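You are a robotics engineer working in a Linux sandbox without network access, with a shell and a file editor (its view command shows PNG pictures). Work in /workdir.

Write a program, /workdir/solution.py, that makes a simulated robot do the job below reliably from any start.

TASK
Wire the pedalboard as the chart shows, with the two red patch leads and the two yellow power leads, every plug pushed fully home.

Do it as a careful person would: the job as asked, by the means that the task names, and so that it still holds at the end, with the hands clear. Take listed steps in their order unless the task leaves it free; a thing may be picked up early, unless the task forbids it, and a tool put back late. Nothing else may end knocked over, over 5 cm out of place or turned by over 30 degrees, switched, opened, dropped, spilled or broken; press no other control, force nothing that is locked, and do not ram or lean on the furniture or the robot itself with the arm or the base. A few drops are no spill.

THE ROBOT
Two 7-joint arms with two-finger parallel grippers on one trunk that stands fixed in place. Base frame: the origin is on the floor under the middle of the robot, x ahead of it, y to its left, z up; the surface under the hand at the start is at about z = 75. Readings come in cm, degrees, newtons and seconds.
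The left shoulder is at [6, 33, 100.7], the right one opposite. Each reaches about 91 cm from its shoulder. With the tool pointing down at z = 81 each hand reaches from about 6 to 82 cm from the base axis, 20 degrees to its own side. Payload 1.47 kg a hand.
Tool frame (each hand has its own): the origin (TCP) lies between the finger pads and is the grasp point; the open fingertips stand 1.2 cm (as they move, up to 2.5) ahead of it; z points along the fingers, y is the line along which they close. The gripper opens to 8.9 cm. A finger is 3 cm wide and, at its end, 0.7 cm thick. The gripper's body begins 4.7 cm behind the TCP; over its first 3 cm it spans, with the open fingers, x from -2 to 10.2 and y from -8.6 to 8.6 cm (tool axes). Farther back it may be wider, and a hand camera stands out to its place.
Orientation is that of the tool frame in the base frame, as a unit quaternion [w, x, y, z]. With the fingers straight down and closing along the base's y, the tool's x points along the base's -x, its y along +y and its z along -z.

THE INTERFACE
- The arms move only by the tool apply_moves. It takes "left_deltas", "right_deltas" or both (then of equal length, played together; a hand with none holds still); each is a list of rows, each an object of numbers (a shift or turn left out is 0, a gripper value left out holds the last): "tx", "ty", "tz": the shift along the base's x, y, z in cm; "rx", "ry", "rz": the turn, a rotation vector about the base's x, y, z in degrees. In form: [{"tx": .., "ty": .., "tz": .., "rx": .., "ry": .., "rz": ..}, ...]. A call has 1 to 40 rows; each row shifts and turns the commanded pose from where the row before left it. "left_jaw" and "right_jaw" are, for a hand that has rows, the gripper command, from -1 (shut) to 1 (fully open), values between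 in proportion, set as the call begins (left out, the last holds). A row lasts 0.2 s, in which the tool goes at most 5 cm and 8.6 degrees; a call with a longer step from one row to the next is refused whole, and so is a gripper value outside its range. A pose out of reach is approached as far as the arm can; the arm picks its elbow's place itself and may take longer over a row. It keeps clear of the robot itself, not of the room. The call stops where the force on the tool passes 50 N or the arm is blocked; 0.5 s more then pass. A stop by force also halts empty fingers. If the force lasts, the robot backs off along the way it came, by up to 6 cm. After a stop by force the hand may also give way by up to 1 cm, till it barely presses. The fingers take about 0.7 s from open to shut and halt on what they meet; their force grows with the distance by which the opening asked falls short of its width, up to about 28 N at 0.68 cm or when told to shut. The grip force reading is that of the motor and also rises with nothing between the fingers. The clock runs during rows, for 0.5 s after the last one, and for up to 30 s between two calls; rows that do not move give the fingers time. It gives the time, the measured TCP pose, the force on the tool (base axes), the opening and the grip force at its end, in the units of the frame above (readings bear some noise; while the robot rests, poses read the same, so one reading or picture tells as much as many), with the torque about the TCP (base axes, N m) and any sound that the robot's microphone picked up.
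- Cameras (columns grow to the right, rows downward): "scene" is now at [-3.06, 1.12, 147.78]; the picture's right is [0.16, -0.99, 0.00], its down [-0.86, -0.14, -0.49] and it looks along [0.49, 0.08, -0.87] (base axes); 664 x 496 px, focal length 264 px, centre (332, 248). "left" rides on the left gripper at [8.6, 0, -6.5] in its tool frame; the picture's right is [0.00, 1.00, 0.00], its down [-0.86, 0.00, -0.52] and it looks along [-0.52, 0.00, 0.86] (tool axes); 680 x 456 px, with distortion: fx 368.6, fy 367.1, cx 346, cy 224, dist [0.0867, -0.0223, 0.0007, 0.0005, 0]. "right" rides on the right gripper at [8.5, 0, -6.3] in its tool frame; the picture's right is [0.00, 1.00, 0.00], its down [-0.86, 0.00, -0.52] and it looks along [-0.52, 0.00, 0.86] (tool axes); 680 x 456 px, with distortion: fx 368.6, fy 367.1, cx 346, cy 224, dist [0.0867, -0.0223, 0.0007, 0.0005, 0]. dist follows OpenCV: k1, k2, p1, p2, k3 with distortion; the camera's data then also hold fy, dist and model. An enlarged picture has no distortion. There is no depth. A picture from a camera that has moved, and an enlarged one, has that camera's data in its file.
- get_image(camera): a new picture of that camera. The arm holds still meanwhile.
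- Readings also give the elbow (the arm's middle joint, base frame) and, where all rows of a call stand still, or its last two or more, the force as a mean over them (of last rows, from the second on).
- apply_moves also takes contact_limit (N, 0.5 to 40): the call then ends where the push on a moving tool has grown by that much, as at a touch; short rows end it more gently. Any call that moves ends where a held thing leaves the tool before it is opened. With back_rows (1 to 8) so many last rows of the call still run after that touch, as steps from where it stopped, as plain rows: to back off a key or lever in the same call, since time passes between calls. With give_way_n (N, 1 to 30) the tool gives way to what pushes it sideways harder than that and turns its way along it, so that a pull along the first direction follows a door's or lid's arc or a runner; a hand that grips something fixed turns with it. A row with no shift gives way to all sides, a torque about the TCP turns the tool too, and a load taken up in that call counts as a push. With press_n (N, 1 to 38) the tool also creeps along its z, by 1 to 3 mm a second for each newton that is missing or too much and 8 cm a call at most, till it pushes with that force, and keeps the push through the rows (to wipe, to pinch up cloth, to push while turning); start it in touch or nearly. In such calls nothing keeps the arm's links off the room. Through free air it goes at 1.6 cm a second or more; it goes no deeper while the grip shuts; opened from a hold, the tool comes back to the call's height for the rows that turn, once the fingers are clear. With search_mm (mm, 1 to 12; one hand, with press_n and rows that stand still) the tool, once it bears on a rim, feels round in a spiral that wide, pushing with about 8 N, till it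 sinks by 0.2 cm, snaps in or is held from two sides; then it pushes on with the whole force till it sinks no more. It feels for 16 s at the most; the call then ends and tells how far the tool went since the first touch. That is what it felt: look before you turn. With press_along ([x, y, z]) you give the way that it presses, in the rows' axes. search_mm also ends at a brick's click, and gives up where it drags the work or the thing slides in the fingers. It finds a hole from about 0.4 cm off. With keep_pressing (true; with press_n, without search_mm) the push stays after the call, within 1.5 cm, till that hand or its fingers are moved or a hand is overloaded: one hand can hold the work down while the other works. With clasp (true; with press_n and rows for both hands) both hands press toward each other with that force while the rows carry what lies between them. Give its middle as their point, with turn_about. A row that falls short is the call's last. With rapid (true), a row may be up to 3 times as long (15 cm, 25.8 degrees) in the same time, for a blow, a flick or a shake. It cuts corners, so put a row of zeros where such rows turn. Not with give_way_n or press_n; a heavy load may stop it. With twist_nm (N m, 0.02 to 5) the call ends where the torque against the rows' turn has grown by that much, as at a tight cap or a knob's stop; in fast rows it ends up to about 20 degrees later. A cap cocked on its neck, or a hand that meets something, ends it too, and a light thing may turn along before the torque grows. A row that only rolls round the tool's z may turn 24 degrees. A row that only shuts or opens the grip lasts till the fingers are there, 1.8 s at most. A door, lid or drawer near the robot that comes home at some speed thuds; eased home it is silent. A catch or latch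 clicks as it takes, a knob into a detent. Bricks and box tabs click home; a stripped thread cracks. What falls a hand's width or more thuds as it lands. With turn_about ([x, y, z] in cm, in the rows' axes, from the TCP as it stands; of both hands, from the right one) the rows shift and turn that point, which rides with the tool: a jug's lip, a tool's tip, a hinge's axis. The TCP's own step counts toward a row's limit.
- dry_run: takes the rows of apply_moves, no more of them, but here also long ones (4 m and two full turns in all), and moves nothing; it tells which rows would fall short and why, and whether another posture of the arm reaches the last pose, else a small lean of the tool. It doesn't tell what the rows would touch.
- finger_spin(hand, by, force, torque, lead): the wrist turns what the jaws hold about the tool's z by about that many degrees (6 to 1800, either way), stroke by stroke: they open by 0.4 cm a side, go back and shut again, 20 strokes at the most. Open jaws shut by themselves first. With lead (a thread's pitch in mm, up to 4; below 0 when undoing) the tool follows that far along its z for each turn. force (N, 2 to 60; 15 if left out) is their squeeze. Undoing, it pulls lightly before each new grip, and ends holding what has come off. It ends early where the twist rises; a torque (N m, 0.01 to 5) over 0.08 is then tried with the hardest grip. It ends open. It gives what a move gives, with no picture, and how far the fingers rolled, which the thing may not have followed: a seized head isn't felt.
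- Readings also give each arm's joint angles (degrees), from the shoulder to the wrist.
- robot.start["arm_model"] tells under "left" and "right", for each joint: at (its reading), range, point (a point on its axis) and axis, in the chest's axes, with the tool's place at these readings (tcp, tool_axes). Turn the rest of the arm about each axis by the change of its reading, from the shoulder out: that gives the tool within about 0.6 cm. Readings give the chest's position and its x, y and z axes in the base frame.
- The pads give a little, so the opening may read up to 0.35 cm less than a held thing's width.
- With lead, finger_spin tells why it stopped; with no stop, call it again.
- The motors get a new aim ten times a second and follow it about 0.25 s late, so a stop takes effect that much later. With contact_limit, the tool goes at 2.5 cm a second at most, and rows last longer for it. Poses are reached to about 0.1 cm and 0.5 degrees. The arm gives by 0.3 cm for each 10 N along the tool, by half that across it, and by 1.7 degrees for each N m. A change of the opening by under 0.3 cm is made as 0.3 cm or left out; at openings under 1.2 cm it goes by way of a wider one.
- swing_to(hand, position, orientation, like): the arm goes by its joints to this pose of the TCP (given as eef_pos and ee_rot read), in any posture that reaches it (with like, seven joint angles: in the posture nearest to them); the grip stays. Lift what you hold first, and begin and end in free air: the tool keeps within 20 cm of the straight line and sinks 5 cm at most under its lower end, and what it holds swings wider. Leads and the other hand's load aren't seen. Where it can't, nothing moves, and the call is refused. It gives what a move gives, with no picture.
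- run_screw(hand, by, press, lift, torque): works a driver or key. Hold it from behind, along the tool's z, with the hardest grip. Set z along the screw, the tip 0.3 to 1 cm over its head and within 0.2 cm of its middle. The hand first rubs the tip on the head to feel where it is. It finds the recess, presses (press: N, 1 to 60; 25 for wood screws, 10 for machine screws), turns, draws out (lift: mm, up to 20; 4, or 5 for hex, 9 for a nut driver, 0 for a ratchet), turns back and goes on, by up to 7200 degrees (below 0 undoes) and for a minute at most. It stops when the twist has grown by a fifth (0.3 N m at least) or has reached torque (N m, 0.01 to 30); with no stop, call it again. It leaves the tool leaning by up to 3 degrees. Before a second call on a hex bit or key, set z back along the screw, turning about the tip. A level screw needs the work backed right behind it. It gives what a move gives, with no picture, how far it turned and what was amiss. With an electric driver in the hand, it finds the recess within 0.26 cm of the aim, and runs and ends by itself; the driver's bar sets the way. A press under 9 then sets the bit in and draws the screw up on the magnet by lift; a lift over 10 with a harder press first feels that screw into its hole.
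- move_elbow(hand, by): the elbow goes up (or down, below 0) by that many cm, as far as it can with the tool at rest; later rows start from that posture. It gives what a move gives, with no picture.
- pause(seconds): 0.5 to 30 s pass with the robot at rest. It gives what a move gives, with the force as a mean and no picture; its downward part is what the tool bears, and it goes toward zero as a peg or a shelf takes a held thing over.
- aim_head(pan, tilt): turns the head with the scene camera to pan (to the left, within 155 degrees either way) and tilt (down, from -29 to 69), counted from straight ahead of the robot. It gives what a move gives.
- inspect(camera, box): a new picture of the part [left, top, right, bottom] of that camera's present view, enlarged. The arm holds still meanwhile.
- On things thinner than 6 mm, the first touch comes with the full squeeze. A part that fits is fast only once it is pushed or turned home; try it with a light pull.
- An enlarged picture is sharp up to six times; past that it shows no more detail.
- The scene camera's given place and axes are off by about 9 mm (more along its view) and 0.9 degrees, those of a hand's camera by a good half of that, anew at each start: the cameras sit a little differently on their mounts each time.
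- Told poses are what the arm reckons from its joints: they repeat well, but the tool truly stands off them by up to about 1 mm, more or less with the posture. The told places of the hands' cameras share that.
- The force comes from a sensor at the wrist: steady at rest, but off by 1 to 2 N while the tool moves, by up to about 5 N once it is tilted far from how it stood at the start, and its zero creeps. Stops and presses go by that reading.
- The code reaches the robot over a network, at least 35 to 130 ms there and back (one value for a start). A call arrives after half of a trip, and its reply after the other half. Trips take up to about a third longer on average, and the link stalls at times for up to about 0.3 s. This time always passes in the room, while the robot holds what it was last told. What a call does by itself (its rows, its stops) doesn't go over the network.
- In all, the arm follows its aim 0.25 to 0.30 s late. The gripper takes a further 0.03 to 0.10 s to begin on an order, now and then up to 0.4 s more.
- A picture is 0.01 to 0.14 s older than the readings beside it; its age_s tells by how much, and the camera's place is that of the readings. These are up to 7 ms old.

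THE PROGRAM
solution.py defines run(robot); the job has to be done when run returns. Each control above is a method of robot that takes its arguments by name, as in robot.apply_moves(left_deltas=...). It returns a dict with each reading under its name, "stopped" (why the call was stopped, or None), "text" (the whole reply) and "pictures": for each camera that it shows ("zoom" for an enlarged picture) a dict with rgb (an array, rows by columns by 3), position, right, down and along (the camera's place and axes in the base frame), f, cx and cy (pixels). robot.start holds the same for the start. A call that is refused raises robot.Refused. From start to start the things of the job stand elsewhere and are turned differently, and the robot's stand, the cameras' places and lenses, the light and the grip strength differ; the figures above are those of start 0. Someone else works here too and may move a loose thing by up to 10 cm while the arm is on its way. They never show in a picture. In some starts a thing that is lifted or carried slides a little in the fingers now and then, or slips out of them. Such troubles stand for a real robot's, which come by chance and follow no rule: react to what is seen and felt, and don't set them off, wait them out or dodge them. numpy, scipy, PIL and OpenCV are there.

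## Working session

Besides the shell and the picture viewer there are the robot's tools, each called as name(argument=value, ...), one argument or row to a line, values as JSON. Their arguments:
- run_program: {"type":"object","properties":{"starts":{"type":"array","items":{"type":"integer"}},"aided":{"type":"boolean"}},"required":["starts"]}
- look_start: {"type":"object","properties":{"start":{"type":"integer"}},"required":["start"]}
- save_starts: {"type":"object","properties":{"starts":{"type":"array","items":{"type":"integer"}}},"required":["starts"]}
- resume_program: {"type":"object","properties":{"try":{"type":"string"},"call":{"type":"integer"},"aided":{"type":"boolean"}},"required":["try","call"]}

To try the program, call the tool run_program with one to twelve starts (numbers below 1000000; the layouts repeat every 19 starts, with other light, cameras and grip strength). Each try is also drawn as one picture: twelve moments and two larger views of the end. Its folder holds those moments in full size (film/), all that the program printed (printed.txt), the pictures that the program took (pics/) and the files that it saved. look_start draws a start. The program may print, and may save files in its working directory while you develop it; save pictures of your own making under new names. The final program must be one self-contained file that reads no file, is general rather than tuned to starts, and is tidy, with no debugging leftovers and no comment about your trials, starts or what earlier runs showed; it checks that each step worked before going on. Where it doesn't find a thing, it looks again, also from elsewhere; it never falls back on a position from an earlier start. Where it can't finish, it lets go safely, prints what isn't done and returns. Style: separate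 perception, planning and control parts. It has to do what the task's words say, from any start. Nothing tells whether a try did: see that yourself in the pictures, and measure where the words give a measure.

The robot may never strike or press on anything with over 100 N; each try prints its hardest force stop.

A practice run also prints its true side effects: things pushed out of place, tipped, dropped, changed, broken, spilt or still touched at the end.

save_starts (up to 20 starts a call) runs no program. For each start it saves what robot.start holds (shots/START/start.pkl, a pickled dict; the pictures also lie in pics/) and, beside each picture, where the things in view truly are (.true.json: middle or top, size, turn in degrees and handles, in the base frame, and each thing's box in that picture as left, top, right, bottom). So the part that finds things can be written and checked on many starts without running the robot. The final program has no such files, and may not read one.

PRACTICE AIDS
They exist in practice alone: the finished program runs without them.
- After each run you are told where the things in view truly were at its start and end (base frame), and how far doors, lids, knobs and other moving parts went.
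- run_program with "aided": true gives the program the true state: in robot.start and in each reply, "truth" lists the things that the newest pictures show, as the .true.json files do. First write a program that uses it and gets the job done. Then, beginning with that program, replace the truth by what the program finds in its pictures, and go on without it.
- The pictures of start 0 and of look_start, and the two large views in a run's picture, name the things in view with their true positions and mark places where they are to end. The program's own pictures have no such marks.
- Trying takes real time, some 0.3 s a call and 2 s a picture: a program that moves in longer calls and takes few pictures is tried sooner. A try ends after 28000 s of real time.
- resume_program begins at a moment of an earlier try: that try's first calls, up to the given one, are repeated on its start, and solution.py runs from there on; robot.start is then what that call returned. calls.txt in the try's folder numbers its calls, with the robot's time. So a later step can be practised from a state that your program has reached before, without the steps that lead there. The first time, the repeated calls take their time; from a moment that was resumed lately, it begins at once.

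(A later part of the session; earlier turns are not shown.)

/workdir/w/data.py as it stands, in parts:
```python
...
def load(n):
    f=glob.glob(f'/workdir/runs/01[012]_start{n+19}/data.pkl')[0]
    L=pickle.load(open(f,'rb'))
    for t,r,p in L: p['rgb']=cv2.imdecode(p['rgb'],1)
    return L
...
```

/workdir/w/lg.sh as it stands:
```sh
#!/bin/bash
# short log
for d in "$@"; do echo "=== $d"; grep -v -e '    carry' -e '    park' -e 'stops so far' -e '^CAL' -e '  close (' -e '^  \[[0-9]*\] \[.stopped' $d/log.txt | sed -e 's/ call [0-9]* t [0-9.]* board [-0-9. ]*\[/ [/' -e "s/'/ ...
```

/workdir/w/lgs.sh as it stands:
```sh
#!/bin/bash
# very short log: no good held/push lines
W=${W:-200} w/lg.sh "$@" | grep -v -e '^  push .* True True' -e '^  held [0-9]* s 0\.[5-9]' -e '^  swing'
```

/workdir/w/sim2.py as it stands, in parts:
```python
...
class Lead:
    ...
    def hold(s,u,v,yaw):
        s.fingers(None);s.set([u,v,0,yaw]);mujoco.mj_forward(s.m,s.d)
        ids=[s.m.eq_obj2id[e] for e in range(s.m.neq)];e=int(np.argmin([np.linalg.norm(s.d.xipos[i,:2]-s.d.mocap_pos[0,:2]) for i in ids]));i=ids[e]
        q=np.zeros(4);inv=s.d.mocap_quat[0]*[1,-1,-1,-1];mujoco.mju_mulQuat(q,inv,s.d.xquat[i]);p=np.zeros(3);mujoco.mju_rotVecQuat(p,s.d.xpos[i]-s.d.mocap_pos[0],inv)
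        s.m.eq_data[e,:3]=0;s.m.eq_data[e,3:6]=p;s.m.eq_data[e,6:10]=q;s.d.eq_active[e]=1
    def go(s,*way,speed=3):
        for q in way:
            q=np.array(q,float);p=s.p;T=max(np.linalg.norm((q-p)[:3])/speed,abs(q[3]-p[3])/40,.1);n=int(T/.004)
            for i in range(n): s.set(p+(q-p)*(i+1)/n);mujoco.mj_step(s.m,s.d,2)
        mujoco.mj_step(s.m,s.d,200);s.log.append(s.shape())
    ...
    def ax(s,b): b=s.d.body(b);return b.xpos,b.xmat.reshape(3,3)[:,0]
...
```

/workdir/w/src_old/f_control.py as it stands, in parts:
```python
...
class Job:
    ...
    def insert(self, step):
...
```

```bash
cd /workdir; for s in 191 193 194 197 200 205; do W=180 w/lgs.sh runs/027_start$s | grep -v -e '^HANDVIEW' | head -60; done
```

```text
=== runs/027_start191
SURVEY 1 [r:(10.4,-15.3,115)-(4.9,-12.8,114), r:(3.9,12.9,-101)-(9.9,14.1,-101), y:(22.5,-6.1,89)-(16.4,-6.5,89), y:(10.5,-1.6,-96)-(4.4,-1.9,-95)]
  TROUBLE 41 stopped in row 10 (left hand): TOUCH
SURVEY 2 [r:(10.4,-15.3,115)-(4.9,-12.8,114), r:(9.9,14.1,-101)-(3.9,12.9,-100), y:(22.5,-6.1,89)-(16.4,-6.5,89), y:(10.5,-1.6,-96)-(4.4,-1.9,-95)]
STEP r (9.9,14.1,-101)^ left -103/2.8 -> chorus IN  @(12.0,29.0)  c2.5
SURVEY 3 [r:chorus IN-(12.0,22.3,70), r:(10.4,-15.3,115)-(4.9,-12.8,113), y:(22.5,-6.1,89)-(16.4,-6.5,89), y:(10.5,-1.6,-96)-(4.4,-1.9,-95)]
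STEP r (12.0,22.3,70) left 69/2.8 -> fuzz OUT    c0.6
SURVEY 4 [R1 r:(10.4,-15.3,115)-(4.9,-12.8,114), y:(22.5,-6.1,89)-(16.4,-6.5,89), y:(10.5,-1.6,-96)-(4.4,-1.9,-96)]
STEP y (10.5,-1.6,-96) right 82/2.4 ->  (22.7,8.1)  via (22.7,8.1) TOW 0 c16.2
SURVEY 5 [R1 r:(10.4,-15.3,114)-(4.9,-12.8,114), y:(22.5,-6.1,89)-(16.4,-6.5,89), y:(21.4,6.9,176)-(17.8,7.0,-135)]
STEP r (10.4,-15.3,114) right 113/2.8 -> chorus OUT  @(12.0,-16.6)  c1.2
SURVEY 6 [R1 r:chorus OUT-(12.0,-10.2,-71), y:(21.5,6.9,176)-(17.8,7.0,-135), y:(22.5,-6.1,89)-(16.4,-6.5,88)]
STEP r (12.0,-10.2,-71) right -72/2.8 -> delay IN    c0.7
SURVEY 7 [R1 R2 y:(21.5,6.9,176)-(17.8,7.0,-135), y:(22.5,-6.1,89)-(16.4,-6.5,88)]
STEP y (16.4,-6.5,88) right 87/2.4 -> delay DC+supply 12V (20.0,-34.0) @(22.4,-6.1) via (16.4,-5.9) c0.0
SURVEY 8 [R1 R2 y:(21.5,6.9,176)-(17.8,7.0,-135), y:(23.3,-5.8,92)]
  far (23.3,-5.8,92) spot (22.4,-6.1) hand (20.0,-34.1) trail 29.1 [left 91/2.4 c0.4, left -88/2.4 c4.0]
SURVEY 9 [R1 R2 Y1, y:(21.4,6.9,176)-(17.8,7.0,-135)]
STEP y (21.4,6.9,176) left -184/2.4 -> chorus DC+supply 9V (12.0,34.0) @(18.2,6.7) via (22.0,6.9)LOW c5.6
SURVEY 10 [R1 R2 Y1]
  far None spot (18.2,6.7) hand (12.1,34.1) None None
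SURVEY 11 [R1 R2 Y1]
  far None spot (23.7,22.8) hand (7.9,45.9) None None
SURVEY 12 [R1 R2 Y1, y:(17.9,16.4,140)]
  far (17.9,16.4,140) spot (24.6,22.5) hand (7.9,-0.1) trail 19.8 []
SURVEY 13 [R1 R2 Y1, y:(15.6,23.3,-109)]
  far (15.6,23.3,-109) spot (16.7,21.4) hand (7.9,48.0) trail 26.5 [right -111/2.4 c1.7, right 68/2.4 c4.2]
  held 8 s 0.48 dtip [ 0.14 -0.01] pitch 0.3 off [ 3. -0.] w 0.95 truth-prior [-0.05 -0.05  0.05] tilt 90 yaw -180
SURVEY 14 [R1 R2 Y2, Y1]
END real 1375 s
=== runs/027_start193
SURVEY 1 [r:(9.2,14.9,-103)-(3.3,13.6,-101), r:(11.9,-17.4,73)-(6.3,-19.2,73), y:(20.7,2.4,-78)-(14.9,4.0,-78), y:(10.6,2.6,73)-(4.9,0.8,73)]
  TROUBLE 42 stopped in row 10 (left hand): TOUCH
SURVEY 2 [r:(9.2,14.9,-103)-(3.3,13.6,-101), r:(11.9,-17.4,73)-(6.3,-19.2,73), y:(20.7,2.4,-78)-(14.9,4.0,-78), y:(10.6,2.6,73)-(4.9,0.8,73)]
STEP r (9.2,14.9,-103) left -102/2.8 -> chorus IN  @(12.0,29.0)  c0.4
SURVEY 3 [r:chorus IN-(12.3,23.0,75), r:(12.0,-17.4,72)-(6.3,-19.2,73), y:(20.8,2.4,-78)-(15.0,4.0,-78), y:(5.0,0.7,73)-(10.6,2.6,74)]
STEP r (12.3,23.0,75) left 76/2.8 -> fuzz OUT    c0.7
SURVEY 4 [R1 r:(12.0,-17.4,72)-(6.3,-19.2,74), y:(20.8,2.4,-77)-(15.0,3.9,-79), y:(5.0,0.7,73)-(10.6,2.6,73)]
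STEP y (15.0,3.9,-79) left -78/2.4 ->  (19.3,7.9)  via (19.3,7.9) TOW 0 c8.4
SURVEY 5 [R1 r:(12.0,-17.4,72)-(6.3,-19.3,74), y:(10.7,2.5,73)-(5.0,0.7,74), y:(19.2,8.2,-83)-(20.3,4.9,-60)]
STEP r (12.0,-17.4,72)^ left 73/2.8 -> chorus OUT  @(12.0,-16.6)  c14.9
SURVEY 6 [R1 r:chorus OUT-(11.7,-11.5,-73), y:(19.2,8.3,-83)-(20.3,4.9,-61), y:(10.7,2.5,74)-(5.0,0.8,73)]
STEP r (11.7,-11.5,-73)^ left -73/2.8 -> delay IN    c2.7
SURVEY 7 [R1 R2 y:(19.2,8.2,-83)-(20.3,4.9,-60), y:(10.7,2.5,73)-(5.0,0.7,73)]
STEP y hook(13.6,-12.1) right 68/0.0 ->  (14.4,-27.9)  via (14.4,-29.1) TOW 14 c10.0
SURVEY 8 [R1 R2 y:(19.2,8.2,-83)-(20.3,4.9,-60), y:(9.8,-12.9,31)-(7.4,-12.9,9)]
STEP y hook(22.7,-17.2) left 18/0.0 ->  (25.7,-30.7)  via (26.0,-31.9) TOW 37 c16.9
SURVEY 9 [R1 R2 y:(19.2,8.3,-83)-(20.3,4.9,-61), y:(10.0,-30.2,-3)-(9.2,-33.4,-2)]
STEP y (10.0,-30.2,-3) left -2/2.1 -> delay DC+supply 12V (18.0,6.0) @(11.5,-21.2) via (9.4,-30.1) c5.9
SURVEY 10 [R1 R2 y:(19.2,8.2,-82)-(20.3,4.9,-59), y:(13.5,-22.3,-61)]
  far (13.5,-22.3,-61) spot (11.5,-21.2) hand (18.1,6.1) trail 29.3 [right -60/2.4 c0.0, right 119/2.4 c4.0]
  held 5 s 0.49 dtip [ 0.12 -0.13] pitch 0.1 off [13.  5.] w 0.95 truth-prior [-0.11  0.11 -0.11] tilt 90 yaw 0
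SURVEY 11 [R1 R2 Y1, y:(19.2,8.3,-83)-(20.3,4.9,-61)]
STEP y (19.2,8.3,-83) left -82/1.8 -> chorus DC+supply 9V (18.0,34.0) @(19.9,6.1) via (18.9,7.7) c4.2
SURVEY 12 [R1 R2 Y1, y:(20.4,5.0,-79)]
  far (20.4,5.0,-79) spot (19.9,6.1) hand (18.0,34.0) trail 29.7 [right -78/2.4 c0.1, right 101/2.4 c4.0]
SURVEY 13 [R1 R2 Y2, Y1]
END real 1294 s
=== runs/027_start194
SURVEY 1 [r:(4.3,-11.2,96)-(10.3,-12.0,97), r:(12.3,14.9,-83)-(6.4,15.7,-83), y:(15.3,6.8,-83)-(21.3,5.7,-82), y:(11.0,3.8,90)-(5.0,3.7,91)]
  TROUBLE 41 stopped in row 11 (right hand): TOUCH
SURVEY 2 [r:(4.3,-11.2,96)-(10.3,-12.0,97), r:(12.4,14.9,-83)-(6.4,15.7,-83), y:(15.3,6.8,-83)-(21.3,5.7,-82), y:(11.1,3.8,90)-(5.0,3.7,91)]
STEP r (12.4,14.9,-83) left -87/2.8 -> chorus IN  @(12.0,29.0)  c0.5
SURVEY 3 [r:chorus IN-(12.6,22.1,72), r:(4.3,-11.3,96)-(10.3,-12.0,97), y:(15.3,6.8,-83)-(21.3,5.7,-82), y:(11.0,3.8,90)-(5.0,3.7,91)]
STEP r (12.6,22.1,72) left 68/2.8 -> fuzz OUT    c0.6
SURVEY 4 [R1 r:(4.3,-11.3,96)-(10.3,-12.1,98), y:(15.4,6.7,-82)-(21.3,5.6,-81), y:(11.1,3.8,91)-(5.1,3.6,90)]
STEP r (10.3,-12.1,98)^ right 94/2.8 -> delay IN  @(12.0,-21.4)  c13.2
SURVEY 5 [R1 r:delay IN-(12.3,-14.7,-70), y:(15.4,6.7,-82)-(21.3,5.6,-82), y:(11.1,3.8,91)-(5.1,3.6,91)]
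STEP r (12.3,-14.7,-70)^ right -74/2.8 -> chorus OUT    c3.2
SURVEY 6 [R1 R2 y:(15.4,6.7,-82)-(21.3,5.6,-82), y:(5.1,3.7,90)]
STEP y hook(8.5,-11.1) left -95/0.0 ->  (19.3,-19.6)  via (20.2,-20.4) TOW -31 c11.2
SURVEY 8 [R1 R2 y:(15.4,6.7,-82)-(21.3,5.6,-82), y:(10.0,-6.8,63)-(11.9,-6.7,51)]
STEP y (15.4,6.7,-82) left -86/2.4 -> chorus DC+supply 9V (12.0,32.0) @(21.1,5.5) via (15.3,6.1) c22.9
SURVEY 9 [R1 R2 y:(10.0,-6.8,63)-(11.9,-6.7,52), y:(21.8,5.4,-94)]
  far (21.8,5.4,-94) spot (21.1,5.5) hand (12.0,32.0) trail 28.8 [right -98/2.4 c0.8, right 81/2.4 c4.0]
SURVEY 10 [R1 R2 Y2, y:(10.0,-6.8,64)-(11.8,-6.7,50)]
STEP y hook(18.6,-19.2) left -125/0.0 ->  (20.9,-30.8)  via (21.2,-32.0) TOW 11 c17.1
SURVEY 11 [R1 R2 Y2, y:(9.7,-20.0,54)-(11.1,-19.1,48)]
STEP y hook(20.1,-30.8) left -134/0.0 ->  (20.7,-34.6)  via (21.0,-35.7) TOW 7 c32.2
SURVEY 12 [R1 R2 y:chorus DC, y:supply 9V]
STEP y (10.1,-22.1,62) right 58/2.1 -> delay DC+supply 12V (20.0,-48.0) @(12.2,-21.1) via (9.7,-21.6) c6.1
SURVEY 14 [R1 R2 Y2, y:(13.1,-20.8,63)]
  far (13.1,-20.8,63) spot (12.2,-21.1) hand (19.9,-48.0) trail 28.6 [left 60/2.4 c0.3, left -119/2.4 c4.3]
SURVEY 15 [R1 R2 Y2, Y1]
END real 1332 s
=== runs/027_start197
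SURVEY 1 [r:(10.2,-11.7,104)-(4.4,-10.4,104), r:(6.4,12.1,-100)-(12.3,13.0,-99), y:(16.0,3.3,-99)-(21.9,4.1,-98), y:(21.6,-9.6,75)-(15.8,-11.3,75)]
  TROUBLE 41 stopped in row 11 (left hand): TOUCH
SURVEY 2 [r:(10.2,-11.6,104)-(4.4,-10.4,104), r:(6.4,12.1,-100)-(12.3,13.0,-99), y:(21.9,4.1,-98)-(16.0,3.3,-99), y:(21.6,-9.6,75)-(15.8,-11.3,75)]
STEP r (6.4,12.1,-100) left -104/2.8 -> fuzz OUT  @(12.0,-4.2)  c2.5
SURVEY 3 [r:fuzz OUT-(12.4,2.4,-72), r:(10.3,-11.7,104)-(4.4,-10.4,104), y:(16.1,3.2,-99)-(22.0,4.0,-98), y:(21.7,-9.7,75)-(15.9,-11.3,76)]
STEP r (12.4,2.4,-72) left -77/2.8 -> chorus IN    c0.6
  TROUBLE 123 stopped in row 1 (left hand): the held thing left the tool
  PUTDOWN [left] [0.0]
  trace -0.60:0/0 -0.27:-0/0 0.04:0/0 0.21:1/1 0.58:-0/1 0.97:0/0 1.08:3/2 1.25:6/3 1.52:3/2 1.86:7/4 1.94:9/4 2.08:12/3 2.09:13/1 2.34:16/13 3.07:-0/1
SURVEY 4 [R1 r:(10.3,-11.7,104)-(4.5,-10.4,104), y:(16.1,3.2,-99)-(22.0,4.0,-98), y:(21.7,-9.7,75)-(15.9,-11.3,76)]
STEP r chorus IN left -4/2.4 -> chorus IN   RESEAT c-20.0
SURVEY 5 [R1 r:(10.3,-11.7,104)-(4.5,-10.4,104), y:(16.1,3.2,-99)-(22.0,4.0,-98), y:(21.7,-9.7,75)-(15.9,-11.3,75)]
STEP y (16.1,3.2,-99) right 75/2.4 ->  (18.1,7.0)  via (18.1,7.0) TOW 0 c9.3
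SURVEY 6 [R1 r:(10.3,-11.7,104)-(4.5,-10.4,104), y:(22.0,4.2,-95)-(17.9,7.8,-105), y:(21.7,-9.7,75)-(15.9,-11.3,76)]
STEP r (10.3,-11.7,104) right 99/2.8 -> delay IN  @(12.0,-21.4)  c3.2
SURVEY 7 [R1 r:delay IN-(11.9,-14.9,-70), y:(17.9,7.8,-105)-(22.0,4.2,-95), y:(16.5,-11.2,78)-(21.7,-9.7,75)]
STEP r (11.9,-14.9,-70) left -75/2.8 -> chorus OUT    c1.2
SURVEY 8 [R1 R2 y:(17.9,7.8,-105)-(22.0,4.2,-95), y:(21.7,-9.7,75)-(16.5,-11.2,79)]
STEP y (16.5,-11.2,79) right 74/2.4 -> delay DC+supply 12V (8.0,-36.0) @(20.6,-11.0) via (16.4,-10.6) c0.2
SURVEY 9 [R1 R2 y:(17.9,7.8,-105)-(22.0,4.2,-95), y:(21.4,-9.6,107)]
  far (21.4,-9.6,107) spot (20.6,-11.0) hand (8.0,-36.1) trail 30.3 [left 102/2.4 c1.1, left -77/2.4 c4.0]
SURVEY 10 [R1 R2 Y1, y:(17.9,7.8,-105)-(22.0,4.2,-95)]
STEP y (17.9,7.8,-105) left -110/2.4 -> chorus DC+supply 9V (10.0,30.0) @(21.7,4.5) via (18.1,7.2) c1.7
SURVEY 11 [R1 R2 Y1, y:(22.4,4.6,-101)]
  far (22.4,4.6,-101) spot (21.7,4.5) hand (10.1,29.9) trail 28.8 [right -106/2.4 c1.3, right 73/2.4 c4.0]
SURVEY 12 [R1 R2 Y2, Y1]
END real 1205 s
=== runs/027_start200
SURVEY 1 [r:(12.6,-11.6,93)-(6.6,-11.4,92), r:(11.8,15.6,-93)-(5.6,15.6,-90), y:(14.1,4.3,-118)-(8.7,1.7,-118), y:(21.7,-6.3,90)-(15.8,-6.5,90)]
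  TROUBLE 41 stopped in row 10 (left hand): TOUCH
SURVEY 2 [r:(12.6,-11.6,93)-(6.6,-11.4,92), r:(11.8,15.6,-93)-(5.7,15.6,-91), y:(14.1,4.3,-118)-(8.7,1.7,-118), y:(21.7,-6.3,91)-(15.8,-6.5,91)]
STEP r (11.8,15.6,-93)^ left -90/2.8 -> chorus IN  @(12.0,29.0)  c2.5
SURVEY 3 [r:chorus IN-(12.1,22.1,69), r:(12.6,-11.6,94)-(6.6,-11.4,92), y:(14.1,4.3,-118)-(8.7,1.7,-118), y:(21.7,-6.3,90)-(15.8,-6.5,90)]
STEP r (12.1,22.1,69) left 73/2.8 -> fuzz OUT    c0.6
SURVEY 4 [R1 r:(12.6,-11.6,93)-(6.6,-11.4,92), y:(14.1,4.3,-118)-(8.7,1.7,-117), y:(21.7,-6.3,91)-(15.8,-6.5,90)]
STEP y (8.7,1.7,-117) left -114/2.4 ->  (19.2,6.3)  via (19.2,6.3) TOW 40 c13.8
SURVEY 5 [R1 r:(12.6,-11.6,94)-(6.6,-11.4,92), y:(21.7,-6.3,90)-(15.8,-6.5,90), y:(21.3,8.7,-110)-(18.9,6.5,-112)]
STEP r (12.6,-11.6,94) right 97/2.5 -> chorus OUT  @(12.0,-16.6)  c5.0
SURVEY 6 [R1 r:chorus OUT-(12.0,-9.8,-70), y:(21.3,8.7,-110)-(18.9,6.5,-112), y:(21.7,-6.3,90)-(15.7,-6.5,90)]
STEP r (12.0,-9.8,-70) left -67/2.8 -> delay IN    c3.6
SURVEY 7 [R1 R2 y:(18.9,6.5,-112)-(21.3,8.7,-110), y:(21.7,-6.3,90)-(15.7,-6.5,91)]
STEP y (15.7,-6.5,91) right 95/2.4 -> delay DC+supply 12V (18.0,-34.0) @(21.7,-6.2) via (15.8,-5.9) c0.0
SURVEY 8 [R1 R2 y:(21.3,8.7,-110)-(18.9,6.5,-112), y:(22.7,-6.1,89)]
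  far (22.7,-6.1,89) spot (21.7,-6.2) hand (18.0,-33.9) trail 28.8 [left 92/2.4 c0.5, left -87/2.4 c4.0]
SURVEY 9 [R1 R2 Y1, y:(21.3,8.7,-110)-(18.9,6.5,-112)]
STEP y (18.9,6.5,-112) left -109/2.1 -> chorus DC+supply 9V (18.0,36.0) @(21.5,8.2) via (19.0,5.9) c1.1
SURVEY 10 [R1 R2 Y1, y:(23.1,8.6,-89)]
  far (23.1,8.6,-89) spot (21.5,8.2) hand (18.0,35.9) trail 28.4 [right -86/2.4 c0.3, right 93/2.4 c4.1]
SURVEY 11 [R1 R2 Y2, Y1]
END real 1202 s
=== runs/027_start205
SURVEY 1 [r:(9.9,-9.4,104)-(4.0,-8.1,104), r:(10.5,12.1,-76)-(4.7,13.6,-75), y:(20.6,-14.5,89)-(14.5,-14.9,90), y:(20.9,12.6,-75)-(15.2,14.3,-76)]
  TROUBLE 41 stopped in row 11 (left hand): TOUCH
SURVEY 2 [r:(9.9,-9.4,104)-(4.0,-8.1,104), r:(10.5,12.1,-76)-(4.7,13.6,-75), y:(20.5,-14.5,89)-(14.5,-14.9,90), y:(20.9,12.6,-75)-(15.2,14.3,-76)]
STEP r (9.9,-9.4,104) right 107/2.8 -> chorus OUT  @(12.0,-16.6)  c9.3
SURVEY 3 [r:chorus OUT-(12.2,-10.0,-71), r:(10.5,12.1,-76)-(4.7,13.6,-75), y:(20.6,-14.5,89)-(14.6,-14.9,90), y:(20.9,12.6,-75)-(15.2,14.3,-76)]
STEP r (12.2,-10.0,-71) right -69/2.5 -> delay IN    c1.9
SURVEY 4 [R2 r:(10.5,12.1,-76)-(4.7,13.6,-75), y:(20.5,-14.5,90)-(14.5,-14.9,91), y:(20.9,12.6,-75)-(15.2,14.3,-76)]
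STEP y (14.5,-14.9,91) right 93/2.4 -> delay DC+supply 12V (16.0,-42.0) @(20.5,-14.4) via (14.5,-14.3) c3.0
SURVEY 5 [R2 r:(10.5,12.1,-76)-(4.7,13.6,-75), y:(20.9,12.5,-76)-(15.2,14.3,-76), y:(21.3,-14.3,93)]
  far (21.3,-14.3,93) spot (20.5,-14.4) hand (15.9,-42.0) trail 28.8 [left 95/2.4 c0.7, left -84/2.4 c4.0]
SURVEY 6 [R2 r:(10.5,12.1,-76)-(4.7,13.6,-75), Y1, y:(20.9,12.6,-75)-(15.2,14.3,-76)]
STEP y (15.2,14.3,-76) left -74/2.4 -> chorus DC+supply 9V (8.0,38.0) @(20.4,12.9) via (15.0,13.7) c6.6
SURVEY 7 [R2 r:(10.5,12.1,-76)-(4.7,13.6,-75), Y1, y:(19.2,12.7,-99)]
  far (19.2,12.7,-99) spot (20.4,12.9) hand (8.0,38.0) trail 28.3 [right -96/2.4 c0.7, right 83/2.4 c4.0]
SURVEY 8 [R2 r:(10.5,12.1,-76)-(4.8,13.7,-75), Y2, Y1]
STEP r (10.5,12.1,-76) left -74/2.8 -> chorus IN  @(12.0,29.0)  c0.5
SURVEY 9 [r:chorus IN-(12.3,22.5,72), R2 Y2, Y1]
STEP r (12.3,22.5,72) left 75/2.8 -> fuzz OUT    c0.7
SURVEY 10 [R1 R2 Y2, Y1]
END real 1126 s
```

```bash
cd /workdir; grep -n "def laying_over" -A32 w/src_022/e_plan.py; sed -n 1,80p src/a_geometry.py; cat w/tile.py
```

```text
419:def laying_over(survey, lead, grasp, poses):
420-    """How the hands at these poses lay the end that `grasp` holds down, to be taken anew.
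421-
422-    Gives each hand's way, and the spot that the plug ends at.
423-    """
424-    board, hand, things = survey.board, grasp.hand, clutter(survey, lead)
425-    along = heading(board.yaw + 90 * SIDE[hand])
426-    spots, costs = open_ground(survey, things)
427-    holds, ends = spots - grasp.behind * along, spots - TRAIL * along + CARRY_HEIGHT * UP
428-    costs += (ground_cost(survey, things, holds) + 0.5 * ground_cost(survey, things, holds - 6 * along)
429-              + 3 * (reach_strain(hand, spots) ** 2 + reach_strain(OTHER[hand], ends) ** 2))
430-    best, yaw = costs.argmin(), board.yaw + SIDE[hand] * (-90 if grasp.backward else 90)
431-    down = grasp_pose(holds[best], yaw, board.table + 0.4)
432-    lifted = lifted_pose(board, poses[OTHER[hand]])
433-    aside = replace(lifted, position=ends[best])
434-    return ({hand: [poses[hand], lifted_pose(board, down), down], OTHER[hand]: [lifted, aside, aside]},
435-            spots[best])
436-
437-
438-def far_end(survey, spot, others):
439-    """The yellow lead and plug seen at about `spot` that aren't of the `others`; else two Nones."""
440-    strangers = [plug for lead in others for plug in lead.plugs]
441-    seen = [(gap(grip_point(plug), spot) + 8 * (len(lead.plugs) - 1), lead, plug)
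442-            for lead in survey.leads if lead.kind is POWER and not lead.sockets
443-            for plug in lead.plugs if not any(same_plug(plug, other) for other in strangers)]
444-    distance, lead, plug = min(seen, key=lambda entry: entry[0], default=(np.inf, None, None))
445-    return (lead, plug) if distance < 20 else (None, None)
446-
447-
448-def second_grasps(survey, lead, plug, hand, partner):
449-    """A hand's grasps on a plug that keep well to its side of the other hand's pose, best first."""
450-    def extent(pose):
451-        ends = pose.position + np.outer((0, 7), heading(pose.yaw))
"""Wire a pedalboard as its chart shows, with two red patch leads and two yellow power leads.

The file has four parts: geometry, perception (pictures to facts), planning (facts to the next
step) and control (steps to motions). Lengths are in cm, angles in degrees, forces in newtons.
"""
import itertools
from contextlib import suppress
from dataclasses import astuple, dataclass, replace
from functools import cached_property

import cv2
import numpy as np
from scipy import ndimage, optimize
from scipy.spatial.transform import Rotation

# ======================================================================================
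# Geometry: the parts of the job, frames and cameras
# ======================================================================================

UP = np.array([0.0, 0.0, 1.0])
HANDS = ("left", "right")
SIDE = {"left": 1, "right": -1}
OTHER = {"left": "right", "right": "left"}
TABLE_Z = 75.0


@dataclass(frozen=True)
class Kind:
    """A kind of lead: the sizes of its plugs, its cable and the socket that takes it."""
    colour: str
    shaft: float
    shaft_radius: float
    barrel: float
    radius: float
    boot: float
    boot_radius: float
    boot_end: float
    cable: float
    cable_radius: float
    rings: tuple


JACK = Kind("red", 3.0, 0.3175, 3.0, 0.7, 1.2, 0.56, 0.29, 23.7, 0.22, (0.36, 0.78))
POWER = Kind("yellow", 1.0, 0.275, 2.4, 0.5, 1.2, 0.4, 0.23, 37.6, 0.17, (0.33, 0.44, 0.62))
KINDS = (JACK, POWER)

# Sockets from left to right: place along the board's front (left is positive) and kind.
SOCKETS = {
    "fuzz IN": (22.4, JACK), "fuzz OUT": (14.8, JACK),
    "chorus IN": (10.0, JACK), "chorus DC": (6.2, POWER), "chorus OUT": (2.4, JACK),
    "delay IN": (-2.4, JACK), "delay DC": (-6.2, POWER), "delay OUT": (-10.0, JACK),
    "supply 18V": (-14.8, POWER), "supply 12V": (-18.6, POWER), "supply 9V": (-22.4, POWER),
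}
SOCKET_HEIGHT = 5.4
PEDAL_PITCH = 12.4
PEDAL_HEIGHT = 8.0
KNOB_HEIGHT = 9.4
BOARD_HALF_LENGTH = 25.4
BOARD_DEPTH = 12.2

# A hand's camera in the tool's frame: its place, and its picture's right, down and along.
CAMERA = np.array([8.6, 0.0, -6.5])
CAMERA_AXES = np.array([[0.0, 1.0, 0.0], [-0.855, 0.0, -0.519], [-0.519, 0.0, 0.855]])
FINGER_REACH = 2.52       # from the TCP to the tips of nearly shut fingers
FINGER_HALF_WIDTH = 1.5
FINGER_THICKNESS = 0.7
GRIP_SETBACK = 1.8        # from the front of a plug's barrel to the middle of the pads


def unit(vector):
    return vector / np.maximum(np.linalg.norm(vector, axis=-1, keepdims=True), 1e-9)


def heading(yaw, pitch=0.0):
    """Unit vector with that compass angle and that rise."""
    yaw, pitch = np.radians(np.broadcast_arrays(yaw, pitch))
    return np.stack([np.cos(yaw) * np.cos(pitch), np.sin(yaw) * np.cos(pitch), np.sin(pitch)], -1)


def yaw_of(vector):
import sys, cv2, numpy as np
# usage: tile.py out cols scale files...
out,cols,sc=sys.argv[1],int(sys.argv[2]),float(sys.argv[3])
ims=[]
for f in sys.argv[4:]:
    im=cv2.imread(f)
    im=cv2.resize(im,None,fx=sc,fy=sc,interpolation=cv2.INTER_AREA if sc<1 else cv2.INTER_CUBIC)
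    cv2.putText(im,'/'.join(f.split('/')[-3::2]),(3,12),0,0.4,(0,255,255),1)
    ims.append(im)
H=max(i.shape[0] for i in ims);W=max(i.shape[1] for i in ims)
rows=(len(ims)+cols-1)//cols
o=np.zeros((rows*H,cols*W,3),np.uint8)
for k,i in enumerate(ims): o[k//cols*H:k//cols*H+i.shape[0],k%cols*W:k%cols*W+i.shape[1]]=i
cv2.imwrite(out,o)
```

```bash
cd /workdir; R=runs/027_start; python3 w/tile.py w/t.png 3 0.62 ${R}198/sv02.jpg ${R}198/sv03.jpg ${R}198/sv05.jpg ${R}202/sv02.jpg ${R}202/sv08.jpg ${R}202/sv09.jpg ${R}203/sv02.jpg ${R}203/sv07.jpg ${R}203/sv10.jpg ${R}195/sv02.jpg ${R}195/sv09.jpg ${R}195/sv10.jpg; python3 -c "
from PIL import Image; print(Image.open('/workdir/w/t.png').size)"
```

```text
(1953, 1148)
```

View /workdir/w/t.png

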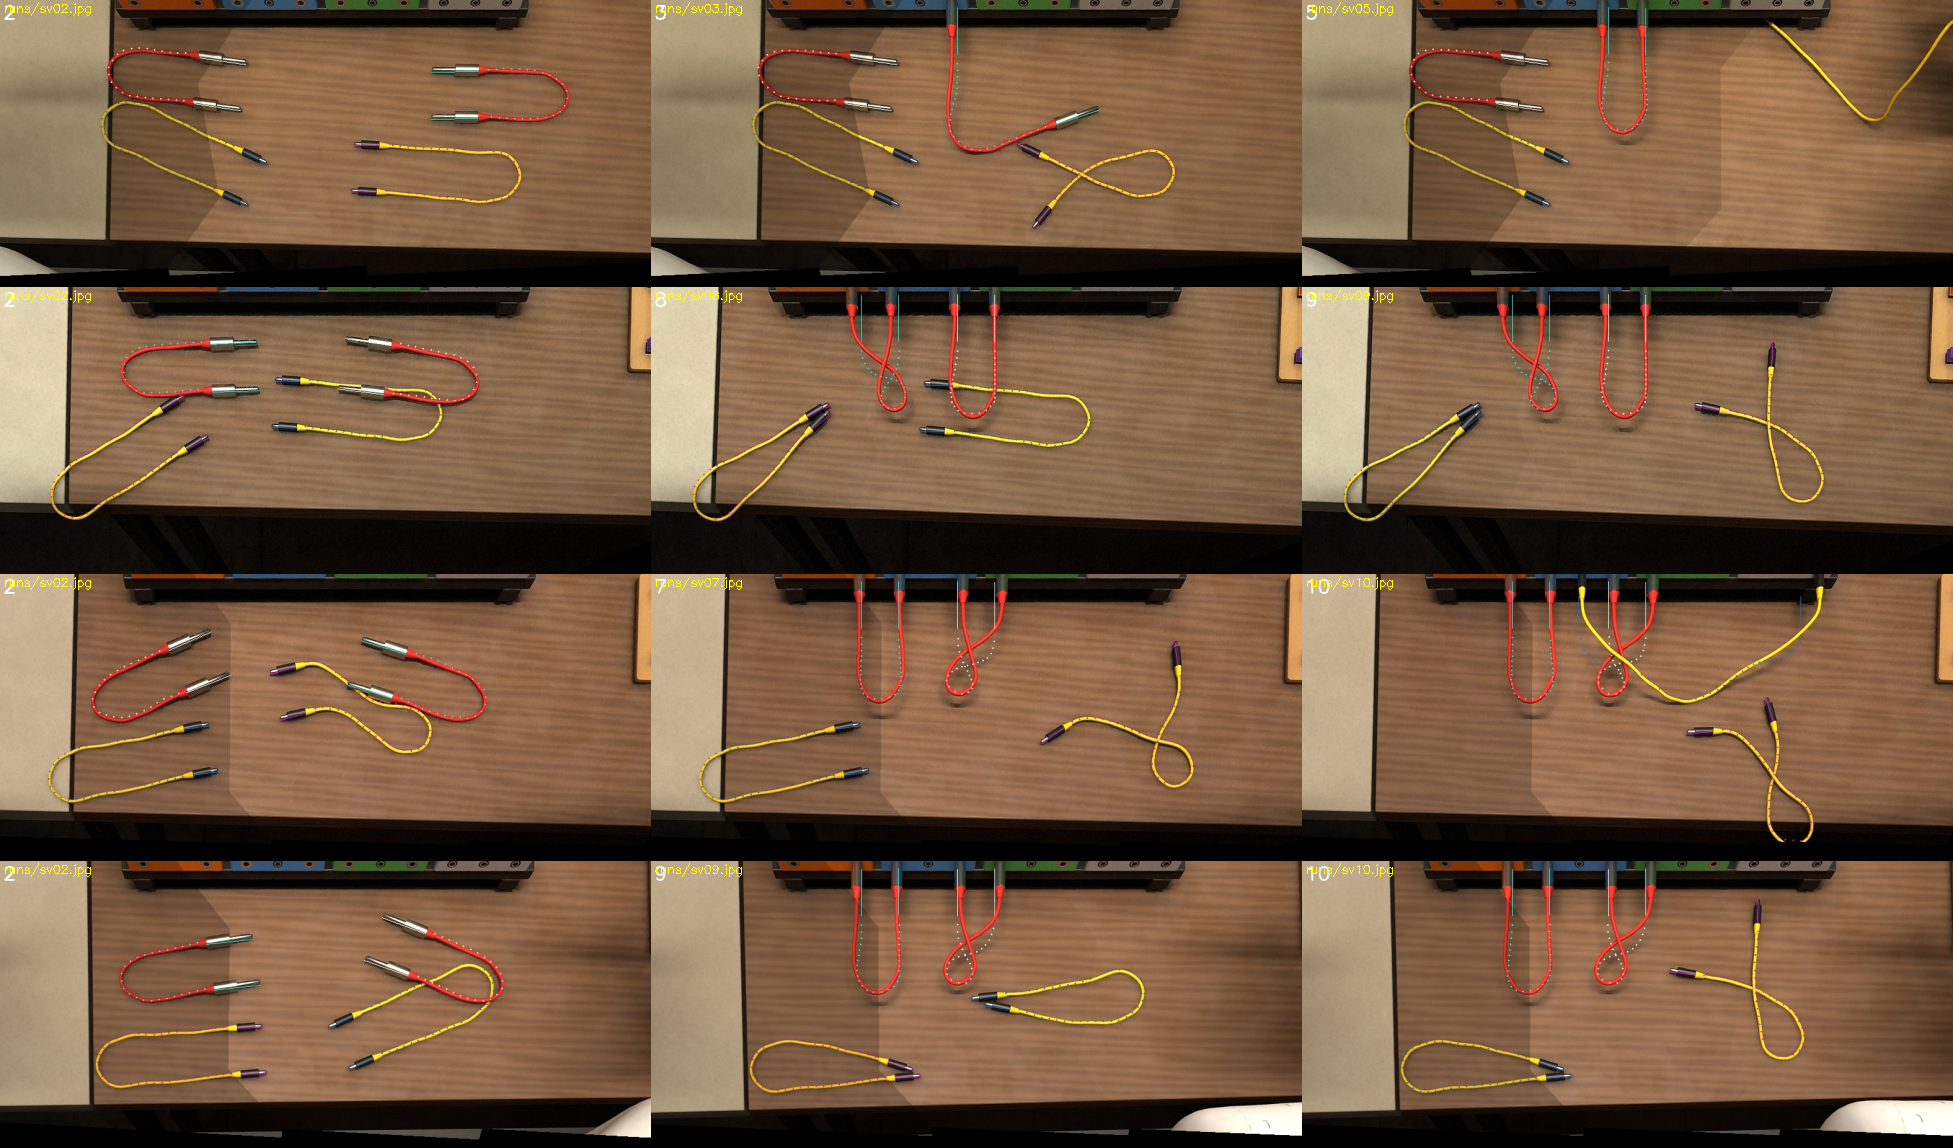

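```bash
cd /workdir; cat w/sim2.py | head -120; sed -n 80,231p src/a_geometry.py | grep -n -e "^class" -e "^def" -e "    def"; python3 - <<E
import json
print(json.dumps(json.load(open('/workdir/start0/pics/000_scene.true.json')))[:1800]) if __import__('os').path.exists('/workdir/start0/pics/000_scene.true.json') else print('no')
E
ls shots | head -30
```

```text
"""My own rough model of a free U-shaped lead on a table (board frame: x=-u, y=v), for trying out tows."""
import numpy as np, mujoco, cv2
N=24;L=.376
def rest(s,r=.03):
    leg=(L-np.pi*r)/2
    if s<leg: return np.array([-s,-r,0])
    if s<leg+np.pi*r: a=(s-leg)/r;return np.array([-leg-r*np.sin(a),-r*np.cos(a),0])
    return np.array([-(L-s),r,0])
PTS=np.array([rest(x) for x in np.linspace(0,L,N+1)])
def build(EI=1e-4,mp=.006,w=.014,mu=.6):
    ds=L/N;k=EI/ds
    plug=lambda o:f'<geom type="capsule" fromto="{o+.017} 0 0 {o+.031} 0 0" size=".005" mass="{mp*.85}"/><geom type="capsule" fromto="{o+.003} 0 0 {o+.043} 0 0" size=".00275" mass="{mp*.15}"/>'
    x=f'<body name="p0" pos="{PTS[0,0]} {PTS[0,1]} 0.005"><freejoint/>'+plug(0);prev=PTS[0]
    for i in range(N):
        d=PTS[i+1]-PTS[i]
        x+=f'<body name="c{i}" pos="{" ".join(map(str,PTS[i]-prev))}"><joint type="ball" stiffness="{k}" damping="{k*.03}" armature="2e-7"/><geom type="capsule" fromto="0 0 0 {d[0]} {d[1]} 0" size=".0017" mass="{w*ds}"/>'
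        prev=PTS[i]
    x+=f'<body name="p1" pos="{" ".join(map(str,PTS[N]-prev))}">'+plug(0)+'</body>'*(N+2)
    welds=''.join(f'<weld body1="hand" body2="{b}" active="false" solref=".005 1"/>' for b in['p0']+[f'c{i}' for i in range(N)]+['p1'])
    return mujoco.MjModel.from_xml_string(f'''<mujoco><option timestep=".002" integrator="implicitfast" cone="elliptic" impratio="3"/>
<default><geom friction="{mu} .0005 .00001" solref=".006 1"/></default><worldbody><geom type="plane" size="1 1 1"/>
<body name="hand" mocap="true" pos="0 0 .5"><geom name="f0" type="box" size=".015 .0035 .03" pos="0 .0035 .0305"/><geom name="f1" type="box" size=".015 .0035 .03" pos="0 -.0035 .0305"/></body>{x}</worldbody><equality>{welds}</equality></mujoco>''')
def Q(y): a=np.radians(y)/2;return np.array([np.cos(a),0,0,np.sin(a)])
class Lead:
    def __init__(s,u,v,yaw,**k):
        """(u,v): between the plugs' necks; yaw: the way the tips point. p0 is on the right, seen along the tips."""
        s.m=build(**k);s.d=mujoco.MjData(s.m);c,n=np.cos(np.radians(yaw)),np.sin(np.radians(yaw))
        s.d.qpos[:2]=np.array([-u,v])/100+np.array([[c,-n],[n,c]])@[-.012,-.03];s.d.qpos[3:7]=Q(yaw)
        mujoco.mj_step(s.m,s.d,300);s.log=[s.shape()]
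    def set(s,p): s.d.mocap_pos[0]=[-p[0]/100,p[1]/100,p[2]/100];s.d.mocap_quat[0]=Q(p[3]);s.p=np.array(p,float)
    def fingers(s,opening):
        for g,sg in(('f0',1),('f1',-1)):
            i=s.m.geom(g).id;s.m.geom_contype[i]=s.m.geom_conaffinity[i]=opening is not None
            s.m.geom_pos[i,1]=sg*((opening or 0)/200+.0035)
        s.m.body_bvhadr[s.m.body('hand').id]=-1
    def hook(s,u,v,yaw,opening): s.fingers(opening);s.set([u,v,3,yaw]);s.go([u,v,0,yaw])
    def hold(s,u,v,yaw):
        s.fingers(None);s.set([u,v,0,yaw]);mujoco.mj_forward(s.m,s.d)
        ids=[s.m.eq_obj2id[e] for e in range(s.m.neq)];e=int(np.argmin([np.linalg.norm(s.d.xipos[i,:2]-s.d.mocap_pos[0,:2]) for i in ids]));i=ids[e]
        q=np.zeros(4);inv=s.d.mocap_quat[0]*[1,-1,-1,-1];mujoco.mju_mulQuat(q,inv,s.d.xquat[i]);p=np.zeros(3);mujoco.mju_rotVecQuat(p,s.d.xpos[i]-s.d.mocap_pos[0],inv)
        s.m.eq_data[e,:3]=0;s.m.eq_data[e,3:6]=p;s.m.eq_data[e,6:10]=q;s.d.eq_active[e]=1
    def go(s,*way,speed=3):
        for q in way:
            q=np.array(q,float);p=s.p;T=max(np.linalg.norm((q-p)[:3])/speed,abs(q[3]-p[3])/40,.1);n=int(T/.004)
            for i in range(n): s.set(p+(q-p)*(i+1)/n);mujoco.mj_step(s.m,s.d,2)
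        mujoco.mj_step(s.m,s.d,200);s.log.append(s.shape())
    def drop(s,t=6):
        s.d.eq_active[:]=0;s.fingers(None);mujoco.mj_step(s.m,s.d,int(t/.002));s.log.append(s.shape());return s.plugs()
    def ax(s,b): b=s.d.body(b);return b.xpos,b.xmat.reshape(3,3)[:,0]
    def shape(s):
        (a,da),(b,db)=s.ax('p0'),s.ax('p1');return np.r_[[a+.046*da],s.d.xpos[3:],[b+.046*db]]*[-100,100,100]
    def plugs(s):
        return ' '.join('(%.1f,%.1f,%d)'%(-100*(p+.012*a)[0],100*(p+.012*a)[1],np.degrees(np.arctan2(a[1],a[0]))) for p,a in(s.ax('p0'),s.ax('p1')))
def draw(shapes,text='',k=4):
    im=np.full((36*k,84*k,3),40,np.uint8);px=lambda P:np.c_[(42-P[:,1])*k,(P[:,0]+3)*k].astype(np.int32)
    cv2.rectangle(im,(int(16.6*k),0),(int(67.4*k),3*k),(90,90,90),-1);cv2.line(im,(0,30*k),(84*k,30*k),(90,90,90));cv2.rectangle(im,(0,0),(84*k-1,36*k-1),(0,0,0))
    for v in (12.4,0): cv2.rectangle(im,(int((39.6-v)*k),3*k),(int((44.4-v)*k),17*k),(40,40,150))
    for n,P in enumerate(shapes):
        c=(60,220,230) if n==len(shapes)-1 else (110,110,110) if n==0 else (160,120,60)
        cv2.polylines(im,[px(P)],False,c,1,cv2.LINE_AA);cv2.polylines(im,[px(P[-2:]),px(P[:2])],False,c,2)
    cv2.putText(im,text,(3,36*k-5),0,.4,(255,255,255));return im
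def sheet(ims,cols,out='/workdir/w/t.png'):
    ims=ims+[ims[0]*0]*(-len(ims)%cols);cv2.imwrite(out,np.vstack([np.hstack(ims[i:i+cols]) for i in range(0,len(ims),cols)]))
1:def yaw_of(vector):
5:def wrap(angle):
9:def gap(a, b):
15:class Board:
23:    def inward(self):
26:    def at(self, u, v, h=0.0):
31:    def local(self, points):
35:    def socket(self, name):
38:    def moved_from(self, other):
43:class Plug:
50:    def at(self, along):
54:    def tip(self):
58:    def tail(self):
63:class Lead:
70:    def sockets(self):
73:    def cable_from(self, plug):
78:class Pose:
89:    def axes(self):
93:    def shifted(self, shift):
96:    def at_height(self, z):
99:    def place(self, plug):
104:class View:
107:    def __init__(self, picture, mount=np.zeros(6)):
118:    def project(self, points):
129:    def margin(self, points):
134:    def sample(self, points):
141:    def box(self, points):
147:    def onto(self, points, z):
no
0
1
10
11
12
13
14
15
16
17
18
2
3
4
5
6
7
8
9
```

```bash
cd /workdir; sed -n 94,190p src/a_geometry.py; cat shots/0/pics/*scene.true.json | head -c 1500; cat > w/h1.py <<'E'
import sys,time; sys.path.insert(0,'w')
from sim2 import *
def far(l,b):
    p,a=l.ax(b);return '(%.1f,%.1f,h%.1f,yaw %d,pitch %d)'%(-100*p[0],100*p[1],100*p[2],np.degrees(np.arctan2(a[1],a[0])),np.degrees(np.arcsin(a[2])))
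for EI in (1.5e-4,2.5e-4,4e-4):
  for held,other,u in (('p1','p0',21),('p0','p1',15)):
    t=time.time()
    l=Lead(18,-8,90,EI=EI,mu=.9); l.hold(u,-6.2,90)
    l.go([u,-6.2,3,90],[20,-14,20,80],[20,-14,42,60],speed=10); l.go([20,-14,42,60]); 
    s=[far(l,other)]
    for k in range(3): l.go([20,-14,42,60]); s.append(far(l,other))
    print(EI,held,*s,'%.0fs'%(time.time()-t))
E
python3 w/h1.py
```

```text
class Board:
    """The board's frame: u runs out of its front, v to the left, h up from the table."""
    x: float
    y: float
    table: float
    yaw: float

    @property
    def inward(self):
        return heading(self.yaw)

    def at(self, u, v, h=0.0):
        u, v, h = (np.asarray(c, float)[..., None] for c in (u, v, h))
        origin = np.array([self.x, self.y, self.table])
        return origin - u * self.inward + v * heading(self.yaw + 90) + h * UP

    def local(self, points):
        axes = np.array([-self.inward, heading(self.yaw + 90), UP])
        return (points - np.array([self.x, self.y, self.table])) @ axes.T

    def socket(self, name):
        return self.at(0.0, SOCKETS[name][0], SOCKET_HEIGHT)

    def moved_from(self, other):
        return max(gap(self.at(0, v), other.at(0, v)) for v in (-22.0, 22.0))


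@dataclass(frozen=True, eq=False)
class Plug:
    """A plug: `neck` is on its axis where boot and barrel meet; `axis` points to the tip."""
    kind: Kind
    neck: np.ndarray
    axis: np.ndarray
    socket: str = None

    def at(self, along):
        return self.neck + np.asarray(along, float)[..., None] * self.axis

    @property
    def tip(self):
        return self.at(self.kind.barrel + self.kind.shaft)

    @property
    def tail(self):
        return self.at(-self.kind.boot)


@dataclass(eq=False)
class Lead:
    """A lead: its plugs as far as seen, and its cable from the first of them on."""
    kind: Kind
    plugs: list
    cable: np.ndarray

    @property
    def sockets(self):
        return [plug.socket for plug in self.plugs if plug.socket]

    def cable_from(self, plug):
        return self.cable if plug is self.plugs[0] else self.cable[::-1]


@dataclass(frozen=True, eq=False)
class Pose:
    """A tool pose, fingers down: the hand's camera stands out along `yaw`, raised by `tilt`.

    The yaw counts whole turns, as the wrist does.
    """
    position: np.ndarray
    yaw: float
    tilt: float = 0.0
    lean: float = 0.0

    @property
    def axes(self):
        turn = Rotation.from_euler("ZXY", [self.yaw, self.lean, -self.tilt], degrees=True)
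        return turn.as_matrix() @ np.diag([1.0, -1.0, -1.0])

    def shifted(self, shift):
        return replace(self, position=self.position + shift)

    def at_height(self, z):
        return self.shifted(UP * (z - self.position[2]))

    def place(self, plug):
        """A plug given in the tool's frame, in the base frame."""
        return Plug(plug.kind, self.position + self.axes @ plug.neck, self.axes @ plug.axis)


class View:
    """A picture with its camera; `mount` is the camera's shift and turn from its told pose."""

    def __init__(self, picture, mount=np.zeros(6)):
        self.picture = picture
        self.rgb = picture["rgb"]
        axes = np.array([picture["right"], picture["down"], picture["along"]], float).T
        self.position = np.array(picture["position"], float) + axes @ mount[:3]
{"time_s": 0.0, "things": [{"name": "red patch lead", "centre": [37.6, 11.5, 75.4], "corners": [[35.7, 15.5, 75.2], [34.9, 5.6, 75.7], [40.9, 6.0, 75.7], [39.1, 15.8, 75.2]], "top_z": 75.7, "box": [299, 235, 334, 255]}, {"name": "jack plug", "centre": [41.1, 2.5, 75.7], "size": [1.4, 1.4, 7.2], "yaw": -177.0, "tilt": 90, "foot_top_z": [75.0, 76.4], "box": [334, 235, 357, 240]}, {"name": "jack plug", "centre": [35.1, 2.1, 75.7], "size": [1.4, 1.4, 7.2], "yaw": -177.0, "tilt": 90, "foot_top_z": [75.0, 76.4], "box": [332, 252, 356, 257]}, {"name": "red patch lead", "centre": [36.2, -21.4, 75.4], "corners": [[33.6, -25.1, 75.2], [36.9, -25.7, 75.2], [40.5, -16.6, 75.7], [34.6, -15.2, 75.7]], "top_z": 75.7, "box": [402, 247, 439, 273]}, {"name": "jack plug", "centre": [35.4, -11.8, 75.7], "size": [1.4, 1.4, 7.2], "yaw": -13.0, "tilt": 90, "foot_top_z": [75.0, 76.4], "box": [379, 255, 402, 265]}, {"name": "jack plug", "centre": [41.3, -13.1, 75.7], "size": [1.4, 1.4, 7.2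], "yaw": -13.0, "tilt": 90, "foot_top_z": [75.0, 76.4], "box": [384, 240, 407, 248]}, {"name": "yellow power lead", "centre": [26.6, 23.4, 75.2], "corners": [[23.2, 30.0, 75.2], [24.9, 13.8, 75.5], [30.8, 14.6, 75.5], [27.7, 30.5, 75.2]], "top_z": 75.5, "box": [241, 261, 301, 283]}, {"name": "power plug", "centre": [31.1, 12.5, 75.5], "size": [1.0, 1.0, 4.6], "yaw": -172.0, "tilt": 90, "foot_top_z": [75.0, 76.0], "box": [301, 261, 316, 264]}, {"name": "power plug", "centre": [25.2, 11.7, 75.5], "size": [1.0, 1.0, 40.00015 p1 (24.0,-24.3,h9.2,yaw -78,pitch -84) (24.0,-21.2,h8.8,yaw 30,pitch -88) (22.1,-21.7,h8.9,yaw -1,pitch -84) (25.6,-23.7,h9.2,yaw -112,pitch -85) 1s
0.00015 p0 (24.9,-19.8,h7.6,yaw 159,pitch -87) (24.3,-22.9,h7.9,yaw -119,pitch -85) (24.3,-14.7,h8.0,yaw 94,pitch -77) (25.0,-26.4,h8.7,yaw -110,pitch -78) 1s
0.00025 p1 (25.7,-26.8,h11.4,yaw -74,pitch -80) (21.0,-19.3,h10.9,yaw 39,pitch -74) (25.4,-27.3,h11.5,yaw -73,pitch -79) (21.6,-19.2,h10.7,yaw 40,pitch -76) 1s
0.00025 p0 (25.8,-23.4,h9.6,yaw -171,pitch -83) (25.2,-18.3,h9.3,yaw 110,pitch -79) (26.1,-21.5,h9.4,yaw 153,pitch -83) (25.0,-20.4,h9.2,yaw 123,pitch -83) 1s
0.0004 p1 (21.8,-22.6,h13.3,yaw 28,pitch -74) (23.2,-25.7,h13.5,yaw -2,pitch -78) (22.2,-22.8,h13.3,yaw 28,pitch -74) (22.8,-25.5,h13.5,yaw 0,pitch -77) 1s
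0.0004 p0 (26.0,-21.2,h11.7,yaw 107,pitch -78) (27.6,-19.3,h12.3,yaw 107,pitch -73) (26.0,-22.3,h11.8,yaw 114,pitch -79) (27.5,-18.5,h12.3,yaw 105,pitch -71) 1s
```

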